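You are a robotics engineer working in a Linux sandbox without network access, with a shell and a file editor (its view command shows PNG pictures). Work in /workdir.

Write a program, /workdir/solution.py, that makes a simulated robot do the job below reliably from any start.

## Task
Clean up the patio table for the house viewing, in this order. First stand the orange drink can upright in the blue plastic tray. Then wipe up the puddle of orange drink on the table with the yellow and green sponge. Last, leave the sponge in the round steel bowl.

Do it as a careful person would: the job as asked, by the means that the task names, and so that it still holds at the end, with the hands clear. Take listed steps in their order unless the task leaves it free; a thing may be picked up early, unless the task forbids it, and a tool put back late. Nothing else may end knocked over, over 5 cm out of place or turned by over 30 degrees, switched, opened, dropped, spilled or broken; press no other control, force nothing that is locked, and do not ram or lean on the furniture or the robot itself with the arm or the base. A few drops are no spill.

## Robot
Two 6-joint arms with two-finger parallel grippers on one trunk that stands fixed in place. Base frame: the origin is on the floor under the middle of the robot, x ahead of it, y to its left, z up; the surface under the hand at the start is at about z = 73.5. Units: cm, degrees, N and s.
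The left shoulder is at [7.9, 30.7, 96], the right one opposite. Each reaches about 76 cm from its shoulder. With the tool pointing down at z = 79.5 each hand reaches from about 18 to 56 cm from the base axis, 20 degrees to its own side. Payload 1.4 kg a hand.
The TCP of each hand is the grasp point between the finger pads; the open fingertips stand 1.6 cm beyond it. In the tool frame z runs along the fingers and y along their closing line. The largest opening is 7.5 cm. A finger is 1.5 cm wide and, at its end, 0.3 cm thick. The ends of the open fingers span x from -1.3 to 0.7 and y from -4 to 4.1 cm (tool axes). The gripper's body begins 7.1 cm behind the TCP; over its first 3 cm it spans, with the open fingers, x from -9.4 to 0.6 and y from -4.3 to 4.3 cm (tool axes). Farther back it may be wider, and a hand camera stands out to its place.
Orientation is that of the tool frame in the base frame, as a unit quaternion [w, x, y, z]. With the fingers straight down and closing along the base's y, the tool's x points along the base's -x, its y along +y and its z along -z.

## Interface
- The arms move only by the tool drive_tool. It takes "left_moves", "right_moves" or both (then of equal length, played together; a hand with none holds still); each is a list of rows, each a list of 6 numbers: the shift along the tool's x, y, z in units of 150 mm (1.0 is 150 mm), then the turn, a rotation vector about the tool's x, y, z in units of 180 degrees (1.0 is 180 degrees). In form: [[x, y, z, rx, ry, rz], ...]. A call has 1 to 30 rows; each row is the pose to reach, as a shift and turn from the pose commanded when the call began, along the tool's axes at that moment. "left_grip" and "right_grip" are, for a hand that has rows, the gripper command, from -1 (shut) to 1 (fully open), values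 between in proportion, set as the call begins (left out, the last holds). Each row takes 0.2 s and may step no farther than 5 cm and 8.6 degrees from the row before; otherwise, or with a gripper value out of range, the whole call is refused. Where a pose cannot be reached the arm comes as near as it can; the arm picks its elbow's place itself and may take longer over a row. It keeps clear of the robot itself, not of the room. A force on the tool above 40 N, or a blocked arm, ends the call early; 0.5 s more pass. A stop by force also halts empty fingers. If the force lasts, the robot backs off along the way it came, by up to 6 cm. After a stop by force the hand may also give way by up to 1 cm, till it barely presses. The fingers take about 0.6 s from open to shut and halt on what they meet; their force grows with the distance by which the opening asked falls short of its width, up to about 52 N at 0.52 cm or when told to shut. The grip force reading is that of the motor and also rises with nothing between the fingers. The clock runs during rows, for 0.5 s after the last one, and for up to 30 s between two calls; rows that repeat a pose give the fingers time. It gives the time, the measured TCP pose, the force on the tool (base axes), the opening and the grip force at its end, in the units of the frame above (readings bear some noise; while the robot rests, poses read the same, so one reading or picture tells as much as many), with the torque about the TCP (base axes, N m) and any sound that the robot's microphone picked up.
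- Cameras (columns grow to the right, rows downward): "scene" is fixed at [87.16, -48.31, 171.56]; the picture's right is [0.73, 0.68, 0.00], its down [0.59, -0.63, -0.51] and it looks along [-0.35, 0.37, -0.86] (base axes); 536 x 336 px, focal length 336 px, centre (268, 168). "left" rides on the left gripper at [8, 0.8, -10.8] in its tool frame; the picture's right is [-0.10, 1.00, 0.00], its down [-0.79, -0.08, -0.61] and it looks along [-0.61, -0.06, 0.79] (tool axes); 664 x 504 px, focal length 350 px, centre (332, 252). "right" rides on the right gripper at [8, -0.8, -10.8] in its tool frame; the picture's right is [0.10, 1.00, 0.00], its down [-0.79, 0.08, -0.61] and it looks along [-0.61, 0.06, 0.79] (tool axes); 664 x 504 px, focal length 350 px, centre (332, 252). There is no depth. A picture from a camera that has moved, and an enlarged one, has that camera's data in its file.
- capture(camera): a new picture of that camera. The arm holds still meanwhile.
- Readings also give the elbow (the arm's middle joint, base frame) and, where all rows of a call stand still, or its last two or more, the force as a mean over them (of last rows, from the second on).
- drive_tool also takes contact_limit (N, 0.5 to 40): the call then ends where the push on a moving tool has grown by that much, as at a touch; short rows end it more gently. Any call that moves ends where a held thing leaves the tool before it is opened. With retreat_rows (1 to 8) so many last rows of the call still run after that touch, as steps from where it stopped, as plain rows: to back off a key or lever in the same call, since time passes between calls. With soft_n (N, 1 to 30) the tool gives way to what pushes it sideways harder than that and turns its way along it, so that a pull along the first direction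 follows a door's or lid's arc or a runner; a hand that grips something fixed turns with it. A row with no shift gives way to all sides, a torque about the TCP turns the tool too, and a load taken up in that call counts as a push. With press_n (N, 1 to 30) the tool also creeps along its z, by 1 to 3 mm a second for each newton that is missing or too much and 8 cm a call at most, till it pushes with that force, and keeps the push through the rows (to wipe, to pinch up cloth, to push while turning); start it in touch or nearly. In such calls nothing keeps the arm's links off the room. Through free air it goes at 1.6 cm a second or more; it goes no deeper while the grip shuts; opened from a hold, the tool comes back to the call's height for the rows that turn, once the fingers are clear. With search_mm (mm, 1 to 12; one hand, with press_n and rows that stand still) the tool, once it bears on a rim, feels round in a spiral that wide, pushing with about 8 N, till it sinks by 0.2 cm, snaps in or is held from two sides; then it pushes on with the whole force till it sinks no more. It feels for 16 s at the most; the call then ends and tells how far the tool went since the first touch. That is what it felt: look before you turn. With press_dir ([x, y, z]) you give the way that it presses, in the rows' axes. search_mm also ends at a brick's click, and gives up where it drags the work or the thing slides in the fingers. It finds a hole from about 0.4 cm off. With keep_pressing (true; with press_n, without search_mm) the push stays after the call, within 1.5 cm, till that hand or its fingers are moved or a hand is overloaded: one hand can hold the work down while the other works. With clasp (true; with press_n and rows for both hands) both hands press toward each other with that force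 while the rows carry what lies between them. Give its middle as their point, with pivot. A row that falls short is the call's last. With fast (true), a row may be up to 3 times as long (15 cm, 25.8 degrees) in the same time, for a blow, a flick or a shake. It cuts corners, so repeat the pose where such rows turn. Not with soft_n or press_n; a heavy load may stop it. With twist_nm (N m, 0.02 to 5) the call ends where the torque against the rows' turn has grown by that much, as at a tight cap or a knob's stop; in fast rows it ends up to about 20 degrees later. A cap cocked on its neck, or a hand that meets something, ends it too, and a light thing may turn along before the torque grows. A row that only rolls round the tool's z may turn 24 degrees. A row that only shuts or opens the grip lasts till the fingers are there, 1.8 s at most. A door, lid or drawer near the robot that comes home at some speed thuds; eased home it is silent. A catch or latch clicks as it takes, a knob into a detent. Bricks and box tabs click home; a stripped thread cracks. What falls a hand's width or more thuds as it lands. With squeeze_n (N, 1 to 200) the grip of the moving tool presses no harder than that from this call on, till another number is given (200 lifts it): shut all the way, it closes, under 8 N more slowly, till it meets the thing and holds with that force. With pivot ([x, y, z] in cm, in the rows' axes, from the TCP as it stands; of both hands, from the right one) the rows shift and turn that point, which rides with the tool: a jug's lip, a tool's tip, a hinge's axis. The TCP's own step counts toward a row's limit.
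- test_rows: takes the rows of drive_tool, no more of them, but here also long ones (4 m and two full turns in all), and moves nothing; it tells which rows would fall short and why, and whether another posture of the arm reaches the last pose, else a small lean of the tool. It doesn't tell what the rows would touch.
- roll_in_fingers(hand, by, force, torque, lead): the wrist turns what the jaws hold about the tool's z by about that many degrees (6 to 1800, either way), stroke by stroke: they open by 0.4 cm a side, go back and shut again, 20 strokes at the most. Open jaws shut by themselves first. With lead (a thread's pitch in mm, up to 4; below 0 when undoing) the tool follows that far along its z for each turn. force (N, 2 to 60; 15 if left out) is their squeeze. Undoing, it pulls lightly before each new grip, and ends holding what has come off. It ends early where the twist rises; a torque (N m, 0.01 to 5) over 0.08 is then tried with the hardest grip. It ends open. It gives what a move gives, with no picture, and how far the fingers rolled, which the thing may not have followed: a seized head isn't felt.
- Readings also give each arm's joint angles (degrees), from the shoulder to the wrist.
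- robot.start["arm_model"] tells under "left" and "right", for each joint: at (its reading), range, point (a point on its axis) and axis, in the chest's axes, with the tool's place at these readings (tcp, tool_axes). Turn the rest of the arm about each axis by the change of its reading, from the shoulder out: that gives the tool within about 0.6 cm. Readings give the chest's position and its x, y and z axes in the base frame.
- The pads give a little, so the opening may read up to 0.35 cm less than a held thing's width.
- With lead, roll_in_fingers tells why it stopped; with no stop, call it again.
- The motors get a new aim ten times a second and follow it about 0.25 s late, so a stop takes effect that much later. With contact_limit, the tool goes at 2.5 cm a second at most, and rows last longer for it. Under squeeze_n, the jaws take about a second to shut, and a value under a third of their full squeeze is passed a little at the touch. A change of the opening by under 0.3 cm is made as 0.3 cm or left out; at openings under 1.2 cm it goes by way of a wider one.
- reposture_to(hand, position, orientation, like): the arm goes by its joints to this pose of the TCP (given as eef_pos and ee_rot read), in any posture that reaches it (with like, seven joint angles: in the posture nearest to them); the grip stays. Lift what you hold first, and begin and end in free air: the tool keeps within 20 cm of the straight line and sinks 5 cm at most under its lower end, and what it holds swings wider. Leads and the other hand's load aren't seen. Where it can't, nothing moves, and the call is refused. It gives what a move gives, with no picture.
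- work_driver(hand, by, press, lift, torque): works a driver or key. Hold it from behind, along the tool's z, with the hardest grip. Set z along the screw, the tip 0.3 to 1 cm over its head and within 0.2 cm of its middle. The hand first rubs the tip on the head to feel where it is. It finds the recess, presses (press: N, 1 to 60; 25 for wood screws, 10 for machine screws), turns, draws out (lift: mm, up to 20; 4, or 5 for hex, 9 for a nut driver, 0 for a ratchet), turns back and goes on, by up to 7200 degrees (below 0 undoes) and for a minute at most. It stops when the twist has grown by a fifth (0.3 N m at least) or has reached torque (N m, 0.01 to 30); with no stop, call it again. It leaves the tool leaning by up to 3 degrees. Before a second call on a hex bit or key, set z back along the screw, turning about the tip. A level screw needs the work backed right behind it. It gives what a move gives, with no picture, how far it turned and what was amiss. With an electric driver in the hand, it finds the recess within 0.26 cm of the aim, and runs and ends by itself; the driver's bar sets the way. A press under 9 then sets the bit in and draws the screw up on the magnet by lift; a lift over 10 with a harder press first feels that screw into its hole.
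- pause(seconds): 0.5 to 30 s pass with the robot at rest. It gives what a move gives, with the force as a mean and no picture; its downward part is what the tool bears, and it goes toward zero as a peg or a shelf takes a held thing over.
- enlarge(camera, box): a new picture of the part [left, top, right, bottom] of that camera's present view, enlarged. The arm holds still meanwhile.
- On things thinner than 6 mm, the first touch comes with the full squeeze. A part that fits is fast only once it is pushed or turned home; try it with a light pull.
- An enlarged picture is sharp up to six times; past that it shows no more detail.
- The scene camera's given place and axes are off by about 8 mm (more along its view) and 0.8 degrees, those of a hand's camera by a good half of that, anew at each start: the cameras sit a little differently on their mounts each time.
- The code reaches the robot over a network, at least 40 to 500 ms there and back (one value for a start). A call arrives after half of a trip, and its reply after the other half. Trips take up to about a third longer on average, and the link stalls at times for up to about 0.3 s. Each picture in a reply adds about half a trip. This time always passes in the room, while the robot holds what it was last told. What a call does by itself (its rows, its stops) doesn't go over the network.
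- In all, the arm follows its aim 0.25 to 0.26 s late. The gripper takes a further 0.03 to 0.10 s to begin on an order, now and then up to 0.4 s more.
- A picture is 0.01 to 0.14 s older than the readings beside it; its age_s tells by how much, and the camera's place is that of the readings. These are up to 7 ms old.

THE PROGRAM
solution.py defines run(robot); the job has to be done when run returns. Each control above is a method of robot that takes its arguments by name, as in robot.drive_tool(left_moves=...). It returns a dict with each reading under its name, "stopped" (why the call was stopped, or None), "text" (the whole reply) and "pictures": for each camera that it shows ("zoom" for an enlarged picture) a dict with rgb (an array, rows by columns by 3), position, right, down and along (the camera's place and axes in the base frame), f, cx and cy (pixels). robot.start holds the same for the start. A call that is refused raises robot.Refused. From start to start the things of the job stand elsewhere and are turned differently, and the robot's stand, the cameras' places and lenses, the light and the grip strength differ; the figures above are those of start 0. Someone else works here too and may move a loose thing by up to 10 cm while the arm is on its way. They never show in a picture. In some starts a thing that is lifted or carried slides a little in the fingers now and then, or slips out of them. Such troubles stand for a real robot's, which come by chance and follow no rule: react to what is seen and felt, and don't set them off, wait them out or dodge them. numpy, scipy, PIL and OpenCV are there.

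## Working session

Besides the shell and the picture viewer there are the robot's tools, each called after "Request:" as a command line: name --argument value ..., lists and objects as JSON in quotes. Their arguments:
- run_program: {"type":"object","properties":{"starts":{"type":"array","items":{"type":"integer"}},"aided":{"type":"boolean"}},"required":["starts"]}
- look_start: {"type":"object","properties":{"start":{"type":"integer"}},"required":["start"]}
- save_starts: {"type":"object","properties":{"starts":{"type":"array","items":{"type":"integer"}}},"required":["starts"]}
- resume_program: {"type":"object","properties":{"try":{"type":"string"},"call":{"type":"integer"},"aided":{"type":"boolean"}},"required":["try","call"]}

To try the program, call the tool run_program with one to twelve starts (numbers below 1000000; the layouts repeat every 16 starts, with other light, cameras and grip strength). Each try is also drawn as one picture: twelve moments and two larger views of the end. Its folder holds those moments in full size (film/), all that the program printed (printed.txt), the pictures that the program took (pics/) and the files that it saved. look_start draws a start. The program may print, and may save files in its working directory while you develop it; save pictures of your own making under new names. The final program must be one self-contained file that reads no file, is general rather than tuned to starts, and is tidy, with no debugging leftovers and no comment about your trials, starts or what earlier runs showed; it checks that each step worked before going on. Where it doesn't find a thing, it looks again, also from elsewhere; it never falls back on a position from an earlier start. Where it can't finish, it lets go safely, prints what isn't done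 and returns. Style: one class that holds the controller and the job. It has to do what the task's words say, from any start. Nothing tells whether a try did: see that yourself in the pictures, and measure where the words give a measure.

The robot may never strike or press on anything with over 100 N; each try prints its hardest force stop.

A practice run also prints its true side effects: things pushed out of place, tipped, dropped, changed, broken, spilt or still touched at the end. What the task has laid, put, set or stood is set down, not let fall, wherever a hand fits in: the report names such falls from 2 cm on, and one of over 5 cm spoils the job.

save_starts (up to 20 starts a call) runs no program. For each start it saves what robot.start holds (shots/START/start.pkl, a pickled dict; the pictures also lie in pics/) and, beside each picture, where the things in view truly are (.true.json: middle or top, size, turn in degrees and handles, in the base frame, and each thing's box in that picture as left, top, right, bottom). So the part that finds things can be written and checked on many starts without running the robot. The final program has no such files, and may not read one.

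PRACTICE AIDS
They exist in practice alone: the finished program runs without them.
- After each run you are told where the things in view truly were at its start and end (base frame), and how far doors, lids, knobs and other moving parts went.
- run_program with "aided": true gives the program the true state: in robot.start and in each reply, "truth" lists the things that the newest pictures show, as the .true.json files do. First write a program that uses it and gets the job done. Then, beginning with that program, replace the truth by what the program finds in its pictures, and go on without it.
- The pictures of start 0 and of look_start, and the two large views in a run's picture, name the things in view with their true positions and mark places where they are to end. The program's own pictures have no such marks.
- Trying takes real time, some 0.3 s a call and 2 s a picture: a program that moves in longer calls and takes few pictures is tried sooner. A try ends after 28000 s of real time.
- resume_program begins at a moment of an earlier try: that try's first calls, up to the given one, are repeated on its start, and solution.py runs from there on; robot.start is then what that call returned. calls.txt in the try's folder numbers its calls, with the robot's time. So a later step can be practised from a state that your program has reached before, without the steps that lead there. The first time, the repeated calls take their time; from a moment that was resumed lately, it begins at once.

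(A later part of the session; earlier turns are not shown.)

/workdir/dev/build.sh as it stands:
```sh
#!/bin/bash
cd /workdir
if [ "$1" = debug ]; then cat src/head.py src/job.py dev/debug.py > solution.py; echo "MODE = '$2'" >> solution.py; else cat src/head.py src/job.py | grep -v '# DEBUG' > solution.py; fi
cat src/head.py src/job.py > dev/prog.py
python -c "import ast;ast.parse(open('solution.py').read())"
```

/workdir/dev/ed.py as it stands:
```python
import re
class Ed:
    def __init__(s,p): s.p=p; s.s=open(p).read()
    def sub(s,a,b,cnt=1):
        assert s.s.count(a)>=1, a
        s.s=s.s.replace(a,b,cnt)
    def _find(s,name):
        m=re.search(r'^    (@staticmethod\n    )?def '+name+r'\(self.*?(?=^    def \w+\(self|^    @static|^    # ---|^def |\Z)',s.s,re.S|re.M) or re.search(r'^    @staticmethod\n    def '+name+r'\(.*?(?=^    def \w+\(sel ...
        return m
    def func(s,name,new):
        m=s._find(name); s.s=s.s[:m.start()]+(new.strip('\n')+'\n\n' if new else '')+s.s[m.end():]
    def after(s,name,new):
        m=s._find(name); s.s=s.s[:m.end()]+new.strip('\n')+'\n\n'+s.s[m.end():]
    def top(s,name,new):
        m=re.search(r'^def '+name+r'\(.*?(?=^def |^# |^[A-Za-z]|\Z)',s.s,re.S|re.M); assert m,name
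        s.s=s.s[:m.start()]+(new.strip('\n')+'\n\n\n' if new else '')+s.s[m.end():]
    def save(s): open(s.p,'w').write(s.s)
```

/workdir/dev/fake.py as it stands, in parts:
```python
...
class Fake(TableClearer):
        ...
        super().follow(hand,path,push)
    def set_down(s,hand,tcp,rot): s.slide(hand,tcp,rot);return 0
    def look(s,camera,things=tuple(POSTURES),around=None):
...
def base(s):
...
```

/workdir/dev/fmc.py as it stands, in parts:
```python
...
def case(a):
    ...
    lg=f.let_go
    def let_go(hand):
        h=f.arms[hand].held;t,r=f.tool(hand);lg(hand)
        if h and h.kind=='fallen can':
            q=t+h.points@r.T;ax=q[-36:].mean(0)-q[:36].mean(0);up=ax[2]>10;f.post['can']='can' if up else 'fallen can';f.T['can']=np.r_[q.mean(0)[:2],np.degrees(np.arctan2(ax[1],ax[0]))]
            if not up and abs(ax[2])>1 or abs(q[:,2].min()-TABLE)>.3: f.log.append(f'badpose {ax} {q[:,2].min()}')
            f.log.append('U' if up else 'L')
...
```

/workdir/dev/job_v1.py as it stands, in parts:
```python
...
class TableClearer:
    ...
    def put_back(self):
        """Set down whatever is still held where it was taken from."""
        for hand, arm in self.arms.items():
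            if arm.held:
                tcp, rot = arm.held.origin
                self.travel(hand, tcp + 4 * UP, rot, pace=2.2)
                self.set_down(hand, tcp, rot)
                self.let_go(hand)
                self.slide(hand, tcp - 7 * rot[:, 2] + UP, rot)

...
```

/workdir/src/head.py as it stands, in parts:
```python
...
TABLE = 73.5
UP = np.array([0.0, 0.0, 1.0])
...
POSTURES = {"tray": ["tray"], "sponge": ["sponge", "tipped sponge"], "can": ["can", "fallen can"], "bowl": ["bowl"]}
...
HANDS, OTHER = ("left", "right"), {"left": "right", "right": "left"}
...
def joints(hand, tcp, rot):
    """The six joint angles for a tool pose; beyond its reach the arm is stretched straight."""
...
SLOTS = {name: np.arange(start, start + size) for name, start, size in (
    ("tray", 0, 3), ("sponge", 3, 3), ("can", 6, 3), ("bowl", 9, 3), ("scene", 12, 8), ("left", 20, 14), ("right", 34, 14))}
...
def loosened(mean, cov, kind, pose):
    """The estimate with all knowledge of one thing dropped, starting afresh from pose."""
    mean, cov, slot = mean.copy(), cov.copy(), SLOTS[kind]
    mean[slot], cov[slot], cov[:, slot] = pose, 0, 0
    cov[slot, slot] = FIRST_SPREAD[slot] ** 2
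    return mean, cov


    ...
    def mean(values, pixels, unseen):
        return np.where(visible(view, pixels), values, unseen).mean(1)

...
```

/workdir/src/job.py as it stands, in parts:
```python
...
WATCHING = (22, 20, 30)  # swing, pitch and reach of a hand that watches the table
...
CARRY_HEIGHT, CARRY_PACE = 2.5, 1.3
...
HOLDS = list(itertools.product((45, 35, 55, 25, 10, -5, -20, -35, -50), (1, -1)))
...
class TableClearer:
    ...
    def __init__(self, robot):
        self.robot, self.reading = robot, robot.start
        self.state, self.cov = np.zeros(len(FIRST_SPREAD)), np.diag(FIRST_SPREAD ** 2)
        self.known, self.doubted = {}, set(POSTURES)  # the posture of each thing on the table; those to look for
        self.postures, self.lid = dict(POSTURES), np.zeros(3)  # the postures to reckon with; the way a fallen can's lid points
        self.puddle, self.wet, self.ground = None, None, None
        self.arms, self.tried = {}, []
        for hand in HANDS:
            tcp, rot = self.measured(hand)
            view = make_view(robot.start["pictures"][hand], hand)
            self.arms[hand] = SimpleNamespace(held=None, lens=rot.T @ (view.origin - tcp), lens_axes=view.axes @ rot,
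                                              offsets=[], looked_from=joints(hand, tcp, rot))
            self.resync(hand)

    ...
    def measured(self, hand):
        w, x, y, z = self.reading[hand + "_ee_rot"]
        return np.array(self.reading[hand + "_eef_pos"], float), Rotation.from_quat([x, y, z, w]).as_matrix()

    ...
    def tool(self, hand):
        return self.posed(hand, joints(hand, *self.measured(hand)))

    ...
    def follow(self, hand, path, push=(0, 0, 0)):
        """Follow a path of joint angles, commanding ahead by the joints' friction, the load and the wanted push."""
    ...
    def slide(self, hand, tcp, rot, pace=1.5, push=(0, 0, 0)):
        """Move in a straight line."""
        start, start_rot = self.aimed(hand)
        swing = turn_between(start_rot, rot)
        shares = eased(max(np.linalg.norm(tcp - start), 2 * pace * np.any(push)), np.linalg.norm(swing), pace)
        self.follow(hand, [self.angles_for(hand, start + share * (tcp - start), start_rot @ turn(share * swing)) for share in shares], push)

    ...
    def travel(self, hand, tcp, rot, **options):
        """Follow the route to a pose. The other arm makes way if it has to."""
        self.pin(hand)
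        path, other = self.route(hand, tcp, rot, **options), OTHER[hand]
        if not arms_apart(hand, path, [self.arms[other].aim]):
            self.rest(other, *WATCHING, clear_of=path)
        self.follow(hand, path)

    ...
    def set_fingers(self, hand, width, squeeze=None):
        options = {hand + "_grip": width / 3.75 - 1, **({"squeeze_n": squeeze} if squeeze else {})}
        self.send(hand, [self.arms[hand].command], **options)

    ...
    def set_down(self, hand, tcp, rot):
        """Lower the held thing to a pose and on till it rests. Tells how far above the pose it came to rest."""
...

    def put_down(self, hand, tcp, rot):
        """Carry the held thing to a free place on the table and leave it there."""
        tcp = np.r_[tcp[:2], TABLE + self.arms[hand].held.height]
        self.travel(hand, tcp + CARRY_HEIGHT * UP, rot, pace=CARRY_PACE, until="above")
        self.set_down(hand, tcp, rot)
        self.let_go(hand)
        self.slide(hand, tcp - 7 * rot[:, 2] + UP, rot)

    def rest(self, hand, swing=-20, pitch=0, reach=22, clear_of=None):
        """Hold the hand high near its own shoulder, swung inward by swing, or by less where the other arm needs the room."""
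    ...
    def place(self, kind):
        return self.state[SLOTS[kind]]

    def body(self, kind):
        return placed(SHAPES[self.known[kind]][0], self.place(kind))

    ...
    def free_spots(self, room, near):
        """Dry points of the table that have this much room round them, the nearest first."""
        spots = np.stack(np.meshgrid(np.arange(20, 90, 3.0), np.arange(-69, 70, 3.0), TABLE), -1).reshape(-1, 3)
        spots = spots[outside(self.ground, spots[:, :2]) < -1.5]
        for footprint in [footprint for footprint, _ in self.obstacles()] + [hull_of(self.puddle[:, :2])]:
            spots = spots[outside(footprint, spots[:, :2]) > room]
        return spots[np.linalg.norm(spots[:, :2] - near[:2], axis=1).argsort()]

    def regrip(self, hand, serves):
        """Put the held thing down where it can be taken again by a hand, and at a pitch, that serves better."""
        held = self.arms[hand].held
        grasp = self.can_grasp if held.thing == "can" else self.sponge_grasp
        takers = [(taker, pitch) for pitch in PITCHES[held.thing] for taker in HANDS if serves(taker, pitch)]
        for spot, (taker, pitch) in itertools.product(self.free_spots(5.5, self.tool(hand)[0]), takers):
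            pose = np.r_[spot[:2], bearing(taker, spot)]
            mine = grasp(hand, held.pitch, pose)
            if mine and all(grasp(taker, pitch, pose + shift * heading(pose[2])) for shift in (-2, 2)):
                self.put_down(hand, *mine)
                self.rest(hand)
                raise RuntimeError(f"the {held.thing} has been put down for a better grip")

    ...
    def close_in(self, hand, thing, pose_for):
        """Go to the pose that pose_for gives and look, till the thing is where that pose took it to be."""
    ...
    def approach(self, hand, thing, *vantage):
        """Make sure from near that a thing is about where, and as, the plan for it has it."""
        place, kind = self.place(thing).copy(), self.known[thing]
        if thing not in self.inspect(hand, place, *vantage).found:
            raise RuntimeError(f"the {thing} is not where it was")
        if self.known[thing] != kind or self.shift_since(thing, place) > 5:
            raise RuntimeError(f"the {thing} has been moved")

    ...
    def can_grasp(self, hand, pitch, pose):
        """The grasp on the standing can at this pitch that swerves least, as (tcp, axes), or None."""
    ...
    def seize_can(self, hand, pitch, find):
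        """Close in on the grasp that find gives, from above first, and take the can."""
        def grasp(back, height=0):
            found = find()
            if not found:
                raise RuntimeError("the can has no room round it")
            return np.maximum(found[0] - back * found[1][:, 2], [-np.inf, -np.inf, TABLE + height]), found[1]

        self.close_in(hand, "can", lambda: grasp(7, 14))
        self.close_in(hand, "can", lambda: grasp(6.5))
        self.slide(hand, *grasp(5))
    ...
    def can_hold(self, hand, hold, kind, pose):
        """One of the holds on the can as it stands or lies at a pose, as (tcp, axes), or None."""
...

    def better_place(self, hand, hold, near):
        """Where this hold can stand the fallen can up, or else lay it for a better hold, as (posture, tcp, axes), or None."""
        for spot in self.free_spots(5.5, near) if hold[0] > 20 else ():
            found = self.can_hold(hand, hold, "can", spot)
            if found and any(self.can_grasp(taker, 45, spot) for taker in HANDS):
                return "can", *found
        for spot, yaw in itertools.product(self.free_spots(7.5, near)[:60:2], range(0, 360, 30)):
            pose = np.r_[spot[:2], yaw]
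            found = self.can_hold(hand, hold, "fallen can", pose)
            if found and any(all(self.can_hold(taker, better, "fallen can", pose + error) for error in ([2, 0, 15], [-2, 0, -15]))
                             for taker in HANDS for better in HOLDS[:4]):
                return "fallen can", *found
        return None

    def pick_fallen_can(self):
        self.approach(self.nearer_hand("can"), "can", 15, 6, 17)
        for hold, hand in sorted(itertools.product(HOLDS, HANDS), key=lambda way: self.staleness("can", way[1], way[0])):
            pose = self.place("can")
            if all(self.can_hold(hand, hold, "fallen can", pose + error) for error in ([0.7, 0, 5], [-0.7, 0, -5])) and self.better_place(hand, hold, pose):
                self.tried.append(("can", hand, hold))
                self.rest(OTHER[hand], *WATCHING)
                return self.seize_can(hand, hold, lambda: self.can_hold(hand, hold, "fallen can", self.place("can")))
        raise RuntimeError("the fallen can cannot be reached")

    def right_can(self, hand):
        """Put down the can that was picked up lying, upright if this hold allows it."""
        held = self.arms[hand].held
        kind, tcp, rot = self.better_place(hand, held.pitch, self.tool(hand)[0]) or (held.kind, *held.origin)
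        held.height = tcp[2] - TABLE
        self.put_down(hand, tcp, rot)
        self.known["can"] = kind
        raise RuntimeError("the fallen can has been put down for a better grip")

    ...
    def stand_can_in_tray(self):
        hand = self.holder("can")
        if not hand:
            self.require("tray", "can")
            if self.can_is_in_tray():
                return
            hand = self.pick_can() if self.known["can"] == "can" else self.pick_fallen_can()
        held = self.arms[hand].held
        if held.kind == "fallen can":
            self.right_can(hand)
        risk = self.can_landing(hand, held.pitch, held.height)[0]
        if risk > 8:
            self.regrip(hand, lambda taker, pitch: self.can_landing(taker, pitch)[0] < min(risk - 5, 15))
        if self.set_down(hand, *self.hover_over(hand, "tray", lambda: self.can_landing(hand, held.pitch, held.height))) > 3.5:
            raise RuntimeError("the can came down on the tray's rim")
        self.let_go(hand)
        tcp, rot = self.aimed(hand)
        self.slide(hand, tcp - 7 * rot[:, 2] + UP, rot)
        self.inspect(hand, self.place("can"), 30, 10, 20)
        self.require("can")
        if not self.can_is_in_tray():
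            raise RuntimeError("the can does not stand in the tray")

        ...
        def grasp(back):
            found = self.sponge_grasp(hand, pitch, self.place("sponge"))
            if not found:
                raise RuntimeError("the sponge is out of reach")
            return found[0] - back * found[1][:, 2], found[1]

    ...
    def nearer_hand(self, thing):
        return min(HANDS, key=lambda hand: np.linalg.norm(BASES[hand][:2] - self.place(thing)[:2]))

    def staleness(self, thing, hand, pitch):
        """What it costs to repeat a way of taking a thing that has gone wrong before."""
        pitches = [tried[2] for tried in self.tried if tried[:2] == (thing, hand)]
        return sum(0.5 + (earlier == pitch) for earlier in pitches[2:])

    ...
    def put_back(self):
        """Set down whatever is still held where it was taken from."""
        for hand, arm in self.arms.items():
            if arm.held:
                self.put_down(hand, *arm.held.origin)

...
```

```bash
cd /workdir; ls runs | tail -15
```

```text
028_start3
028_start6
028_start7
028_start8
028_start9
029_start103
029_start128
029_start130
029_start131
029_start133
029_start135
029_start138
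029_start140
029_start142
029_start143
```

```bash
cd /workdir/dev; cp ../src/head.py head_v3.py; cp ../src/job.py job_v3.py
cat > /tmp/e.py <<'EOF'
from ed import Ed
e=Ed('../src/job.py')
e.func('let_go','''
    def let_go(self, hand, posture=None):
        """Relax the arm where it stands, so that it doesn't spring, and open the fingers."""
        arm, (tcp, rot) = self.arms[hand], self.tool(hand)
        if arm.held:
            thing = arm.held.thing
            self.state, self.cov = loosened(self.state, self.cov, thing, [*tcp[:2], math.degrees(math.atan2(-rot[0, 1], rot[1, 1]))])
            self.cov[SLOTS[thing], SLOTS[thing]] = 1, 1, 25
            self.known[thing] = posture or arm.held.kind
            self.doubted.add(thing)
        arm.held, arm.aim, arm.lead, arm.force = None, joints(hand, *self.measured(hand)), np.zeros(6), np.zeros(3)
        self.follow(hand, [arm.aim] * 2)
        self.set_fingers(hand, 7.5)
''')
e.func('put_down','''
    def put_down(self, hand, tcp, rot, posture=None):
        """Carry the held thing to a free place on the table and leave it there."""
        self.travel(hand, tcp + CARRY_HEIGHT * UP, rot, pace=CARRY_PACE, until="above")
        self.set_down(hand, tcp, rot)
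        self.let_go(hand, posture)
        self.slide(hand, tcp - 7 * rot[:, 2] + UP, rot)
        self.rest(hand)
''')
e.sub('''                self.put_down(hand, *mine)
                self.rest(hand)
''','''                self.put_down(hand, np.r_[spot[:2], TABLE + held.height], mine[1])
''')
e.sub('''                self.put_down(hand, *arm.held.origin)''','''                tcp, rot = arm.held.origin
                self.put_down(hand, np.r_[tcp[:2], TABLE + arm.held.height], rot)''')
e.sub('''        def grasp(back, height=0):
            found = find()
            if not found:
                raise RuntimeError("the can has no room round it")
            return np.maximum(found[0] - back * found[1][:, 2], [-np.inf, -np.inf, TABLE + height]), found[1]

        self.close_in(hand, "can", lambda: grasp(7, 14))
''','''        def grasp(back, least_z=TABLE):
            found = find()
            if not found:
                raise RuntimeError("the can has no room round it")
            return np.maximum(found[0] - back * found[1][:, 2], [-np.inf, -np.inf, least_z]), found[1]

        self.close_in(hand, "can", lambda: grasp(7, self.body("can")[:, 2].max() + 2.55))
''')
e.func('better_place','''
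    def standing_place(self, hand, hold, near):
        """Where this hold can stand the fallen can up, as (tcp, axes, posture), or None."""
        for spot in self.free_spots(5.5, near) if hold[0] > 20 else ():
            found = self.can_hold(hand, hold, "can", spot)
            if found and any(self.can_grasp(taker, 45, spot) for taker in HANDS):
                return *found, "can"
        return None

    def better_place(self, hand, hold, near):
        """A standing place for the fallen can, or else a place to lay it for a hold that has one, or None."""
        if standing := self.standing_place(hand, hold, near):
            return standing
        takers = [taker for taker in itertools.product(HANDS, HOLDS[:4]) if self.standing_place(*taker, near)]
        for spot, yaw in itertools.product(self.free_spots(7.5, near)[:60:2], range(0, 360, 30)):
            pose = np.r_[spot[:2], yaw]
            found = self.can_hold(hand, hold, "fallen can", pose)
            if found and any(all(self.can_hold(*taker, "fallen can", pose + error) for error in ([2, 0, 15], [-2, 0, -15]))
                             for taker in takers):
                return *found, "fallen can"
        return None
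''')
e.func('right_can','''
    def right_can(self, hand):
        """Put down the can that was picked up lying, upright if this hold allows it."""
        held = self.arms[hand].held
        self.put_down(hand, *self.better_place(hand, held.pitch, self.tool(hand)[0]) or held.origin)
        raise RuntimeError("the fallen can has been put down for a better grip")
''')
e.save()
EOF
python /tmp/e.py; sed -i 's/    def let_go(hand):/    def let_go(hand,*a):/; s/;lg(hand)/;lg(hand,*a)/' fmc.py
sed -i 's/^    def set_down(s,hand,tcp,rot): /    def check_seat(s,h): pass\n    def view(s,h): return 0\n&/' fake.py
./build.sh debug; OMP_NUM_THREADS=1 timeout 560 python fmc.py 8
```

```text
table Counter({(True, 'U'): 56, (False, ''): 20, (True, 'LU'): 17, (False, 'LLLLLLLLLL'): 3})
tray Counter({(False, ''): 27, (True, 'LU'): 3, (True, 'U'): 2})
fails 0.1:r63g0 0.2:r63g17 1.1:r56g3 1.3:r60g6 1.6:r58g8 1.7:r62g1 2.5:r46g5 2.6:r44g2 3.6:r62g4 5.7:r48g1 6.1:r58g0 6.3:r56g1 8.3:r57g3 10.3:r57g1 11.1:r51g12 12.5:r59g2 14.1:r64g5 14.2:r69g1 14.3:r67g3 14.5:r64g3 14.6:r60g6 14.7:r65g7 15.1:r34g0
[('limit q4 recover', 28), ('limit q3 recover', 21), ('arms 12 recover', 8), ('limit q4 close_in', 8), ('arms 11 recover', 6), ('arms 10 recover', 3), ('arms 13 recover', 3), ('body run/attempt/recover/rest recover', 2), ('body run/attempt/recover/slide recover', 2), ('limit q3 close_in', 2), ('arms 13 put_down', 1), ('arms 7 recover', 1)]
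time [1.4 2.1 9.6]Traceback (most recent call last):
  File "/tmp/e.py", line 1, in <module>
    from ed import Ed
ModuleNotFoundError: No module named 'ed'
```

```bash
cd /workdir/dev; PYTHONPATH=. python /tmp/e.py; ./build.sh debug; OMP_NUM_THREADS=1 timeout 560 python fmc.py 8
```

```text
table Counter({(True, 'U'): 56, (False, ''): 20, (True, 'LU'): 17, (False, 'LLLLLLLLLL'): 2, (True, 'LLLU'): 1})
tray Counter({(False, ''): 27, (True, 'LU'): 3, (True, 'U'): 2})
fails 0.1:r63g0 0.2:r63g17 1.1:r56g3 1.3:r60g6 1.6:r58g8 1.7:r62g1 2.5:r46g5 2.6:r44g2 3.6:r62g4 5.7:r48g1 6.1:r58g0 6.3:r56g1 8.3:r57g3 10.3:r57g1 11.1:r51g12 12.5:r59g2 14.1:r64g5 14.2:r69g1 14.3:r67g3 14.5:r64g3 14.6:r60g6 15.1:r34g0
[('arms 13 put_down', 1), ('arms 14 put_down', 1)]
time [ 1.5  3.1 12. ]
```

```bash
cd /workdir/dev; cat > /tmp/t.py <<'EOF'
from fmc import *
import fmc
op=Fake.pick_fallen_can
def pf(s):
    h=op(s); print('pick',h,s.arms[h].held.pitch,s.T['can'].round(1),file=sys.stderr); return h
Fake.pick_fallen_can=pf
for a in ((2,5),(2,6),(11,1)):
    print(a, base(a[0])[0], base(a[0])[1].mean(0),file=sys.stderr)
    print(case(a)[:5],file=sys.stderr)
EOF
PYTHONPATH=. OMP_NUM_THREADS=1 python /tmp/t.py
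```

```text
Traceback (most recent call last):
  File "/tmp/t.py", line 1, in <module>
    from fmc import *
  File "/workdir/dev/fmc.py", line 2, in <module>
    from fake import *
  File "/workdir/dev/fake.py", line 2, in <module>
    from plan import *
  File "/workdir/dev/plan.py", line 2, in <module>
    from prog import *
  File "/workdir/dev/prog.py", line 12, in <module>
    import cv2
ModuleNotFoundError: No module named 'cv2'
```

```bash
cd /workdir/dev; echo $PYTHONPATH; cp /tmp/t.py t_.py; OMP_NUM_THREADS=1 python t_.py
```

```text
(2, 5, False, False, '')
(2, 6) {'can': array([ 41.4,  10. , -93. ]), 'tray': array([ 64.6,  37.4, -78. ]), 'sponge': array([ 72.3,  12.9, 146.8]), 'bowl': array([  62.2,   -9.9, -135. ])} [60.9 12.4 73.5]
(2, 6, False, False, '')
(11, 1) {'can': array([51.7,  2.8, 58. ]), 'tray': array([ 71.5,   5.8, 135. ]), 'sponge': array([ 55.5, -35.4,   3.2]), 'bowl': array([ 37., -31., 180.])} [ 51.3 -13.2  73.5]
(11, 1, False, False, '')
```

```bash
cd /workdir/dev; cat > t_.py <<'EOF'
from fmc import *
op=Fake.pick_fallen_can
def pf(s):
    h=op(s); s.n=getattr(s,'n',0)+1
    if s.n<5: print('pick',h,s.arms[h].held.pitch,s.T['can'].round(1),file=sys.stderr)
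    return h
Fake.pick_fallen_can=pf
for a in "0.1 0.2 1.1 1.3 1.6 1.7 3.6 5.7 6.1 6.3 8.3 10.3 12.5 14.1 14.2 14.3 14.5 14.6 14.7 15.1".split():
    a=tuple(map(int,a.split('.')));r=case(a)
    if r[4]: print(r[:5],{k:v.round() for k,v in base(a[0])[0].items()},file=sys.stderr)
EOF
OMP_NUM_THREADS=1 python t_.py
```

```text
pick right (-35, 1) [65.4 -6.  69.1]
pick right (-35, 1) [65.4 -6.  69.1]
pick right (-35, 1) [65.4 -6.  69.1]
pick right (-35, 1) [65.4 -6.  69.1]
(14, 1, False, False, 'LLLLLLLLLL') {'can': array([61.,  3., 85.]), 'tray': array([ 82., -16.,  97.]), 'sponge': array([ 76., -39.,  15.]), 'bowl': array([ 42., -34.,  90.])}
pick right (-20, 1) [ 61.3  -7.4 318.5]
pick right (-20, 1) [ 61.3  -7.4 -41.5]
pick right (-20, 1) [ 61.3  -7.4 -41.5]
pick right (-35, 1) [ 61.3  -7.4 -41.5]
(14, 6, False, False, 'LLLLLLLLLL') {'can': array([61.,  3., 85.]), 'tray': array([ 82., -16.,  97.]), 'sponge': array([ 76., -39.,  15.]), 'bowl': array([ 42., -34.,  90.])}
pick left (45, -1) [ 64.6   2.4 137. ]
pick left (45, -1) [ 65.  -0. 150.]
pick left (45, -1) [ 65.  -0. 150.]
pick right (45, -1) [ 65.   0. 150.]
(14, 7, False, True, 'LLLU') {'can': array([61.,  3., 85.]), 'tray': array([ 82., -16.,  97.]), 'sponge': array([ 76., -39.,  15.]), 'bowl': array([ 42., -34.,  90.])}
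```

```bash
cd /workdir/dev; cat > e_.py <<'EOF'
from ed import Ed
e=Ed('../src/job.py')
e.func('pick_fallen_can','''
    def pick_fallen_can(self):
        self.approach(self.nearer_hand("can"), "can", 15, 6, 17)
        pose = self.place("can")
        for hold, hand in sorted(itertools.product(HOLDS, HANDS), key=lambda way: self.staleness("can", way[1], way[0])):
            if all(self.can_hold(hand, hold, "fallen can", pose + error) for error in ([0.7, 0, 5], [-0.7, 0, -5])):
                self.refuge = self.better_place(hand, hold, pose)
                if self.refuge:
                    self.tried.append(("can", hand, hold))
                    self.rest(OTHER[hand], *WATCHING)
                    return self.seize_can(hand, hold, lambda: self.can_hold(hand, hold, "fallen can", self.place("can")))
        raise RuntimeError("the fallen can cannot be reached")
''')
e.func('right_can','')
e.sub('''            self.right_can(hand)
''','''            self.put_down(hand, *self.refuge)
            raise RuntimeError("the fallen can has been put down for a better grip")
''')
e.sub('''        self.postures, self.lid = dict(POSTURES), np.zeros(3)  # the postures to reckon with; the way a fallen can's lid points
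''','''        self.postures = dict(POSTURES)  # the postures to reckon with
        self.lid, self.refuge = np.zeros(3), None  # the way a fallen can's lid points; where it is to be put down
''')
e.save()
EOF
python e_.py; ./build.sh debug drop; OMP_NUM_THREADS=1 timeout 560 python fmc.py 8
```

```text
table Counter({(True, 'U'): 56, (False, ''): 20, (True, 'LU'): 19, (True, 'LLU'): 1})
tray Counter({(False, ''): 27, (True, 'U'): 2, (True, 'LLU'): 2, (True, 'LU'): 1})
fails 0.1:r63g0 0.2:r63g17 1.1:r56g3 1.3:r60g6 1.6:r58g8 1.7:r62g1 2.5:r46g5 2.6:r44g2 3.6:r62g4 5.7:r48g1 6.1:r58g0 6.3:r56g1 8.3:r57g3 10.3:r57g1 11.1:r51g12 12.5:r59g2 14.2:r69g1 14.3:r67g3 14.5:r64g3 15.1:r34g0
[]
time [ 1.4  2.7 11.5]
```

Request:
run_program --starts '[0,3,6,7,8,9,11,12]' --aided true

```text
start 0: the program ran to its end; ended at 325 s after 152 calls; force stops 0; side effects: sponge was laid on the spill, not wiped over it; picture: runs/030_start0/film.png
truly, at the start (base frame, cm): drink can middle [62.2, 8.8, 79.3], turned 50.0 degrees; blue plastic tray middle [80.5, -25.0, 76.2], turned -132.0 degrees; sponge middle [47.9, -29.6, 75.1]; dog bowl middle [35.6, -10.4, 76.2], turned -129.0 degrees
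truly, at the end (base frame, cm): drink can middle [79.0, -24.6, 79.6], turned 89.0 degrees; blue plastic tray middle [80.5, -25.0, 76.2], turned -132.0 degrees; sponge middle [47.9, -29.6, 75.1]; dog bowl middle [35.6, -10.4, 76.2], turned -129.0 degrees
truly, parts that move: drink can ring pull turns from 0 (shut) to 100 (open) degrees: -0 at the start, -0 to -0 on the way, -0 at the end
stand can in tray: the right arm stopped: stopped in row 7 (right hand): the held thing left the tool; the commanded pose is now the measured one
stand can in tray: the right arm stopped: stopped in row 7 (right hand): the held thing left the tool; the commanded pose is now the measured one
DROP at 0.31 [75.1 -9.4 86.7] gap to rim 6.2 foot 4.7
stand can in tray: dropped
stand can in tray: the fallen can has been put down for a better grip

start 3: the program ran to its end; ended at 387 s after 170 calls; force stops 0; side effects: cold can tipped; sponge was laid on the spill, not wiped over it; picture: runs/030_start3/film.png
truly, at the start (base frame, cm): drink can middle [51.2, 0.8, 79.3], turned 4.0 degrees; blue plastic tray middle [82.6, -24.2, 76.2], turned -40.0 degrees; sponge middle [55.6, -36.8, 75.1]; dog bowl middle [36.1, -11.7, 76.2], turned 54.0 degrees; drink can ring pull middle [51.2, 1.4, 84.9], turned to -0.0 degrees (shut 0.0, open 100.0)
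truly, at the end (base frame, cm): drink can middle [71.2, -34.5, 76.8], turned 119.0 degrees; blue plastic tray middle [85.4, -24.6, 76.2], turned -39.0 degrees; sponge middle [55.6, -36.8, 75.1]; dog bowl middle [36.1, -11.7, 76.2], turned 54.0 degrees
truly, parts that move: drink can ring pull turns from 0 (shut) to 100 (open) degrees: -0 at the start, -0 to -0 on the way, -0 at the end
llen can cannot be reached
stand can in tray: the fallen can cannot be reached
stand can in tray: the fallen can cannot be reached
stand can in tray: the fallen can has been put down for a better grip
stand can in tray: the right arm stopped: stopped in row 6 (right hand): the held thing left the tool; the commanded pose is now the measured one
stand can in tray: the fallen can cannot be reached
stand can in tray: the fallen can cannot be reached
Not done: stand can in tray, <lambda>, <lambda>.

start 6: the program ran to its end; ended at 350 s after 126 calls; force stops 0; side effects: cold can tipped; cold can was dropped, not set down; sponge was laid on the spill, not wiped over it; drink can was let fall 7 cm into its place; picture: runs/030_start6/film.png
truly, at the start (base frame, cm): drink can middle [51.4, 4.1, 79.3], turned -105.0 degrees; blue plastic tray middle [66.5, 16.6, 76.2], turned 95.0 degrees; sponge middle [53.6, -25.8, 75.1]; dog bowl middle [37.0, -26.0, 76.2], turned 180.0 degrees; drink can ring pull middle [52.0, 3.9, 84.9], turned to -0.0 degrees (shut 0.0, open 100.0)
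truly, at the end (base frame, cm): drink can middle [64.2, 9.1, 77.2], turned -97.0 degrees; blue plastic tray middle [63.7, 15.2, 76.2], turned 87.0 degrees; sponge middle [53.6, -25.8, 75.1]; dog bowl middle [37.0, -26.0, 76.2], turned 180.0 degrees
truly, parts that move: drink can ring pull turns from 0 (shut) to 100 (open) degrees: -0 at the start, -0 to -0 on the way, -0 at the end
tray: the can has no room round it
stand can in tray: the fallen can cannot be reached
stand can in tray: the fallen can cannot be reached
stand can in tray: the fallen can cannot be reached
stand can in tray: the fallen can cannot be reached
stand can in tray: the fallen can cannot be reached
stand can in tray: the fallen can cannot be reached
stand can in tray: the fallen can cannot be reached
stand can in tray: the fallen can cannot be reached
Not done: stand can in tray, <lambda>, <lambda>.

start 7: the program ran to its end; ended at 354 s after 175 calls; force stops 0; side effects: sponge was laid on the spill, not wiped over it; picture: runs/030_start7/film.png
truly, at the start (base frame, cm): drink can middle [37.3, 31.5, 79.3], turned -43.0 degrees; blue plastic tray middle [57.6, 55.5, 76.2], turned 61.0 degrees; sponge middle [74.4, 26.6, 75.1]; dog bowl middle [47.9, 5.2, 76.2], turned 54.0 degrees; drink can ring pull middle [37.7, 31.9, 84.9], turned to -0.0 degrees (shut 0.0, open 100.0)
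truly, at the end (base frame, cm): drink can middle [57.6, 55.5, 79.6], turned -165.0 degrees; blue plastic tray middle [58.3, 55.9, 76.2], turned 65.0 degrees; sponge middle [74.4, 26.6, 75.1]; dog bowl middle [47.9, 5.2, 76.2], turned 54.0 degrees; drink can ring pull middle [57.7, 54.9, 85.3], turned to -0.0 degrees (shut 0.0, open 100.0)
truly, parts that move: drink can ring pull turns from 0 (shut) to 100 (open) degrees: -0 at the start, -0 to -0 on the way, -0 at the end
.49 [52.  43.7 88.4] gap to rim 1.6 foot 7.2
stand can in tray: dropped
stand can in tray: the left arm stopped: stopped in row 4 (left hand): the held thing left the tool; the commanded pose is now the measured one
stand can in tray: the fallen can has been put down for a better grip
stand can in tray: the left arm stopped: stopped in row 7 (left hand): the held thing left the tool; the commanded pose is now the measured one
stand can in tray: the fallen can has been put down for a better grip

start 8: the program ran to its end; ended at 410 s after 187 calls; force stops 0; side effects: cold can tipped; blue tray was pushed out of place; cold can was dropped, not set down; sponge was laid on the spill, not wiped over it; drink can was let fall 9 cm into its place; picture: runs/030_start8/film.png
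truly, at the start (base frame, cm): drink can middle [49.5, 12.1, 79.3], turned -89.0 degrees; blue plastic tray middle [75.7, 8.2, 76.2], turned 143.0 degrees; sponge middle [68.0, -31.7, 75.1]; dog bowl middle [41.4, -26.8, 76.2], turned 177.0 degrees; drink can ring pull middle [50.1, 12.1, 84.9], turned to -0.0 degrees (shut 0.0, open 100.0)
truly, at the end (base frame, cm): drink can middle [84.3, 4.7, 77.2], turned -119.0 degrees; blue plastic tray middle [80.5, 5.5, 76.2], turned 146.0 degrees; sponge middle [68.0, -31.7, 75.1]; dog bowl middle [41.4, -26.8, 76.2], turned 177.0 degrees
truly, parts that move: drink can ring pull turns from 0 (shut) to 100 (open) degrees: -0 at the start, -0 to -0 on the way, -0 at the end

stand can in tray: the can has no room round it
stand can in tray: the fallen can has been put down for a better grip
stand can in tray: the can has been moved
DROP at 0.73 [71.9  9.1 89. ] gap to rim -5.6 foot 7.9
stand can in tray: dropped
stand can in tray: the fallen can cannot be reached
stand can in tray: the fallen can cannot be reached
stand can in tray: the fallen can cannot be reached
stand can in tray: the fallen can cannot be reached
Not done: stand can in tray, <lambda>, <lambda>.

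start 9: the program ran to its end; ended at 251 s after 134 calls; force stops 0; side effects: cold can was dropped, not set down; sponge was laid on the spill, not wiped over it; drink can was let fall 6 cm into its place; picture: runs/030_start9/film.png
truly, at the start (base frame, cm): drink can middle [47.8, 15.2, 79.3], turned 11.0 degrees; blue plastic tray middle [68.2, 9.9, 76.2], turned 69.0 degrees; sponge middle [63.7, -14.7, 75.1]; dog bowl middle [37.0, -26.0, 76.2], turned 180.0 degrees; drink can ring pull middle [47.7, 15.7, 84.9], turned to -0.0 degrees (shut 0.0, open 100.0)
truly, at the end (base frame, cm): drink can middle [65.8, 10.4, 79.6], turned 18.0 degrees; blue plastic tray middle [66.3, 10.5, 76.2], turned 68.0 degrees; sponge middle [63.7, -14.7, 75.1]; dog bowl middle [37.0, -26.0, 76.2], turned 180.0 degrees
truly, parts that move: drink can ring pull turns from 0 (shut) to 100 (open) degrees: -0 at the start, -0 to -0 on the way, -0 at the end
DROP at 0.64 [62.8 10.7 88.4] gap to rim -3.5 foot 7.5
stand can in tray: dropped
stand can in tray: the fallen can has been put down for a better grip
stand can in tray: the fallen can has been put down for a better grip

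start 11: the program ran to its end; ended at 230 s after 110 calls; force stops 0; side effects: sponge was laid on the spill, not wiped over it; picture: runs/030_start11/film.png
truly, at the start (base frame, cm): drink can middle [51.7, 2.8, 79.3], turned 58.0 degrees; blue plastic tray middle [71.5, 5.8, 76.2], turned 135.0 degrees; sponge middle [55.5, -35.4, 75.1]; dog bowl middle [37.0, -31.0, 76.2], turned 180.0 degrees; drink can ring pull middle [51.2, 3.1, 84.9], turned to -0.0 degrees (shut 0.0, open 100.0)
truly, at the end (base frame, cm): drink can middle [71.0, 9.5, 79.6], turned -57.0 degrees; blue plastic tray middle [73.3, 7.3, 76.2], turned 129.0 degrees; sponge middle [55.5, -35.4, 75.1]; dog bowl middle [37.0, -31.0, 76.2], turned 180.0 degrees
truly, parts that move: drink can ring pull turns from 0 (shut) to 100 (open) degrees: -0 at the start, -0 to -0 on the way, -0 at the end
stand can in tray: the can has been moved
DROP at 0.44 [61.4  1.5 88.6] gap to rim 2.4 foot 7.3
stand can in tray: dropped
stand can in tray: the fallen can has been put down for a better grip

start 12: the program ran to its end; ended at 466 s after 248 calls; force stops 0; side effects: blue tray was pushed out of place; sponge was laid on the spill, not wiped over it; picture: runs/030_start12/film.png
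truly, at the start (base frame, cm): drink can middle [51.1, 17.1, 79.3], turned -82.0 degrees; blue plastic tray middle [75.1, 15.1, 76.2], turned -10.0 degrees; sponge middle [53.5, -21.6, 75.1]; dog bowl middle [37.0, -26.0, 76.2], turned 180.0 degrees
truly, at the end (base frame, cm): drink can middle [49.1, -0.6, 79.3], turned -86.0 degrees; blue plastic tray middle [89.5, 12.1, 76.2], turned -16.0 degrees; sponge middle [53.5, -21.6, 75.1]; dog bowl middle [37.0, -26.0, 76.2], turned 180.0 degrees
truly, parts that move: drink can ring pull turns from 0 (shut) to 100 (open) degrees: -0 at the start, -0 to -0 on the way, -0 at the end
t hand): the held thing left the tool; the commanded pose is now the measured one
stand can in tray: the fallen can has been put down for a better grip
stand can in tray: the fallen can has been put down for a better grip
stand can in tray: the tray is out of reach
stand can in tray: the tray is out of reach
stand can in tray: the tray is out of reach
stand can in tray: the tray is out of reach
Not done: stand can in tray, <lambda>, <lambda>.
put back: the right arm stopped: it cannot get there
```

```bash
cd /workdir; for s in 0 3 6 7 8 9 11 12; do echo "== $s"; grep -nE '^[a-zA-Z]' runs/030_start$s/out.txt | cut -c1-130 | sed 's/stand can in tray: //; s/; the commanded.*//'; done
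```

```text
== 0
40:the right arm stopped: stopped in row 7 (right hand): the held thing left the tool
77:the right arm stopped: stopped in row 7 (right hand): the held thing left the tool
117:DROP at 0.31 [75.1 -9.4 86.7] gap to rim 6.2 foot 4.7
118:dropped
158:the fallen can has been put down for a better grip
== 3
44:DROP at 0.64 [ 72.5 -11.1  88.2] gap to rim 5.3 foot 6.3
45:dropped
61:the fallen can cannot be reached
83:the can has no room round it
98:the fallen can cannot be reached
112:the fallen can cannot be reached
126:the fallen can cannot be reached
164:the fallen can has been put down for a better grip
201:the right arm stopped: stopped in row 6 (right hand): the held thing left the tool
218:the fallen can cannot be reached
232:the fallen can cannot be reached
243:Not done: stand can in tray, <lambda>, <lambda>.
== 6
43:DROP at 0.6 [62.1 10.9 88.8] gap to rim -2.4 foot 7.4
44:dropped
65:the can has no room round it
80:the fallen can cannot be reached
94:the fallen can cannot be reached
108:the fallen can cannot be reached
122:the fallen can cannot be reached
136:the fallen can cannot be reached
150:the fallen can cannot be reached
164:the fallen can cannot be reached
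178:the fallen can cannot be reached
189:Not done: stand can in tray, <lambda>, <lambda>.
== 7
44:DROP at 0.49 [52.  43.7 88.4] gap to rim 1.6 foot 7.2
45:dropped
77:the left arm stopped: stopped in row 4 (left hand): the held thing left the tool
116:the fallen can has been put down for a better grip
146:the left arm stopped: stopped in row 7 (left hand): the held thing left the tool
186:the fallen can has been put down for a better grip
== 8
40:the left arm stopped: stopped in row 12 (left hand): the held thing left the tool
82:the fallen can has been put down for a better grip
100:the can has no room round it
137:the fallen can has been put down for a better grip
158:the can has been moved
196:DROP at 0.73 [71.9  9.1 89. ] gap to rim -5.6 foot 7.9
197:dropped
212:the fallen can cannot be reached
225:the fallen can cannot be reached
238:the fallen can cannot be reached
251:the fallen can cannot be reached
262:Not done: stand can in tray, <lambda>, <lambda>.
== 9
47:DROP at 0.64 [62.8 10.7 88.4] gap to rim -3.5 foot 7.5
48:dropped
89:the fallen can has been put down for a better grip
126:the fallen can has been put down for a better grip
== 11
24:the can has been moved
63:DROP at 0.44 [61.4  1.5 88.6] gap to rim 2.4 foot 7.3
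64:dropped
102:the fallen can has been put down for a better grip
== 12
43:the left arm stopped: stopped in row 13 (left hand): the held thing left the tool
78:the left arm stopped: stopped in row 15 (left hand): the held thing left the tool
118:the fallen can has been put down for a better grip
151:the left arm stopped: stopped in row 4 (left hand): the held thing left the tool
198:the fallen can has been put down for a better grip
244:the fallen can has been put down for a better grip
280:the tray is out of reach
291:the tray is out of reach
302:the tray is out of reach
313:the tray is out of reach
323:Not done: stand can in tray, <lambda>, <lambda>.
332:put back: the right arm stopped: it cannot get there
```

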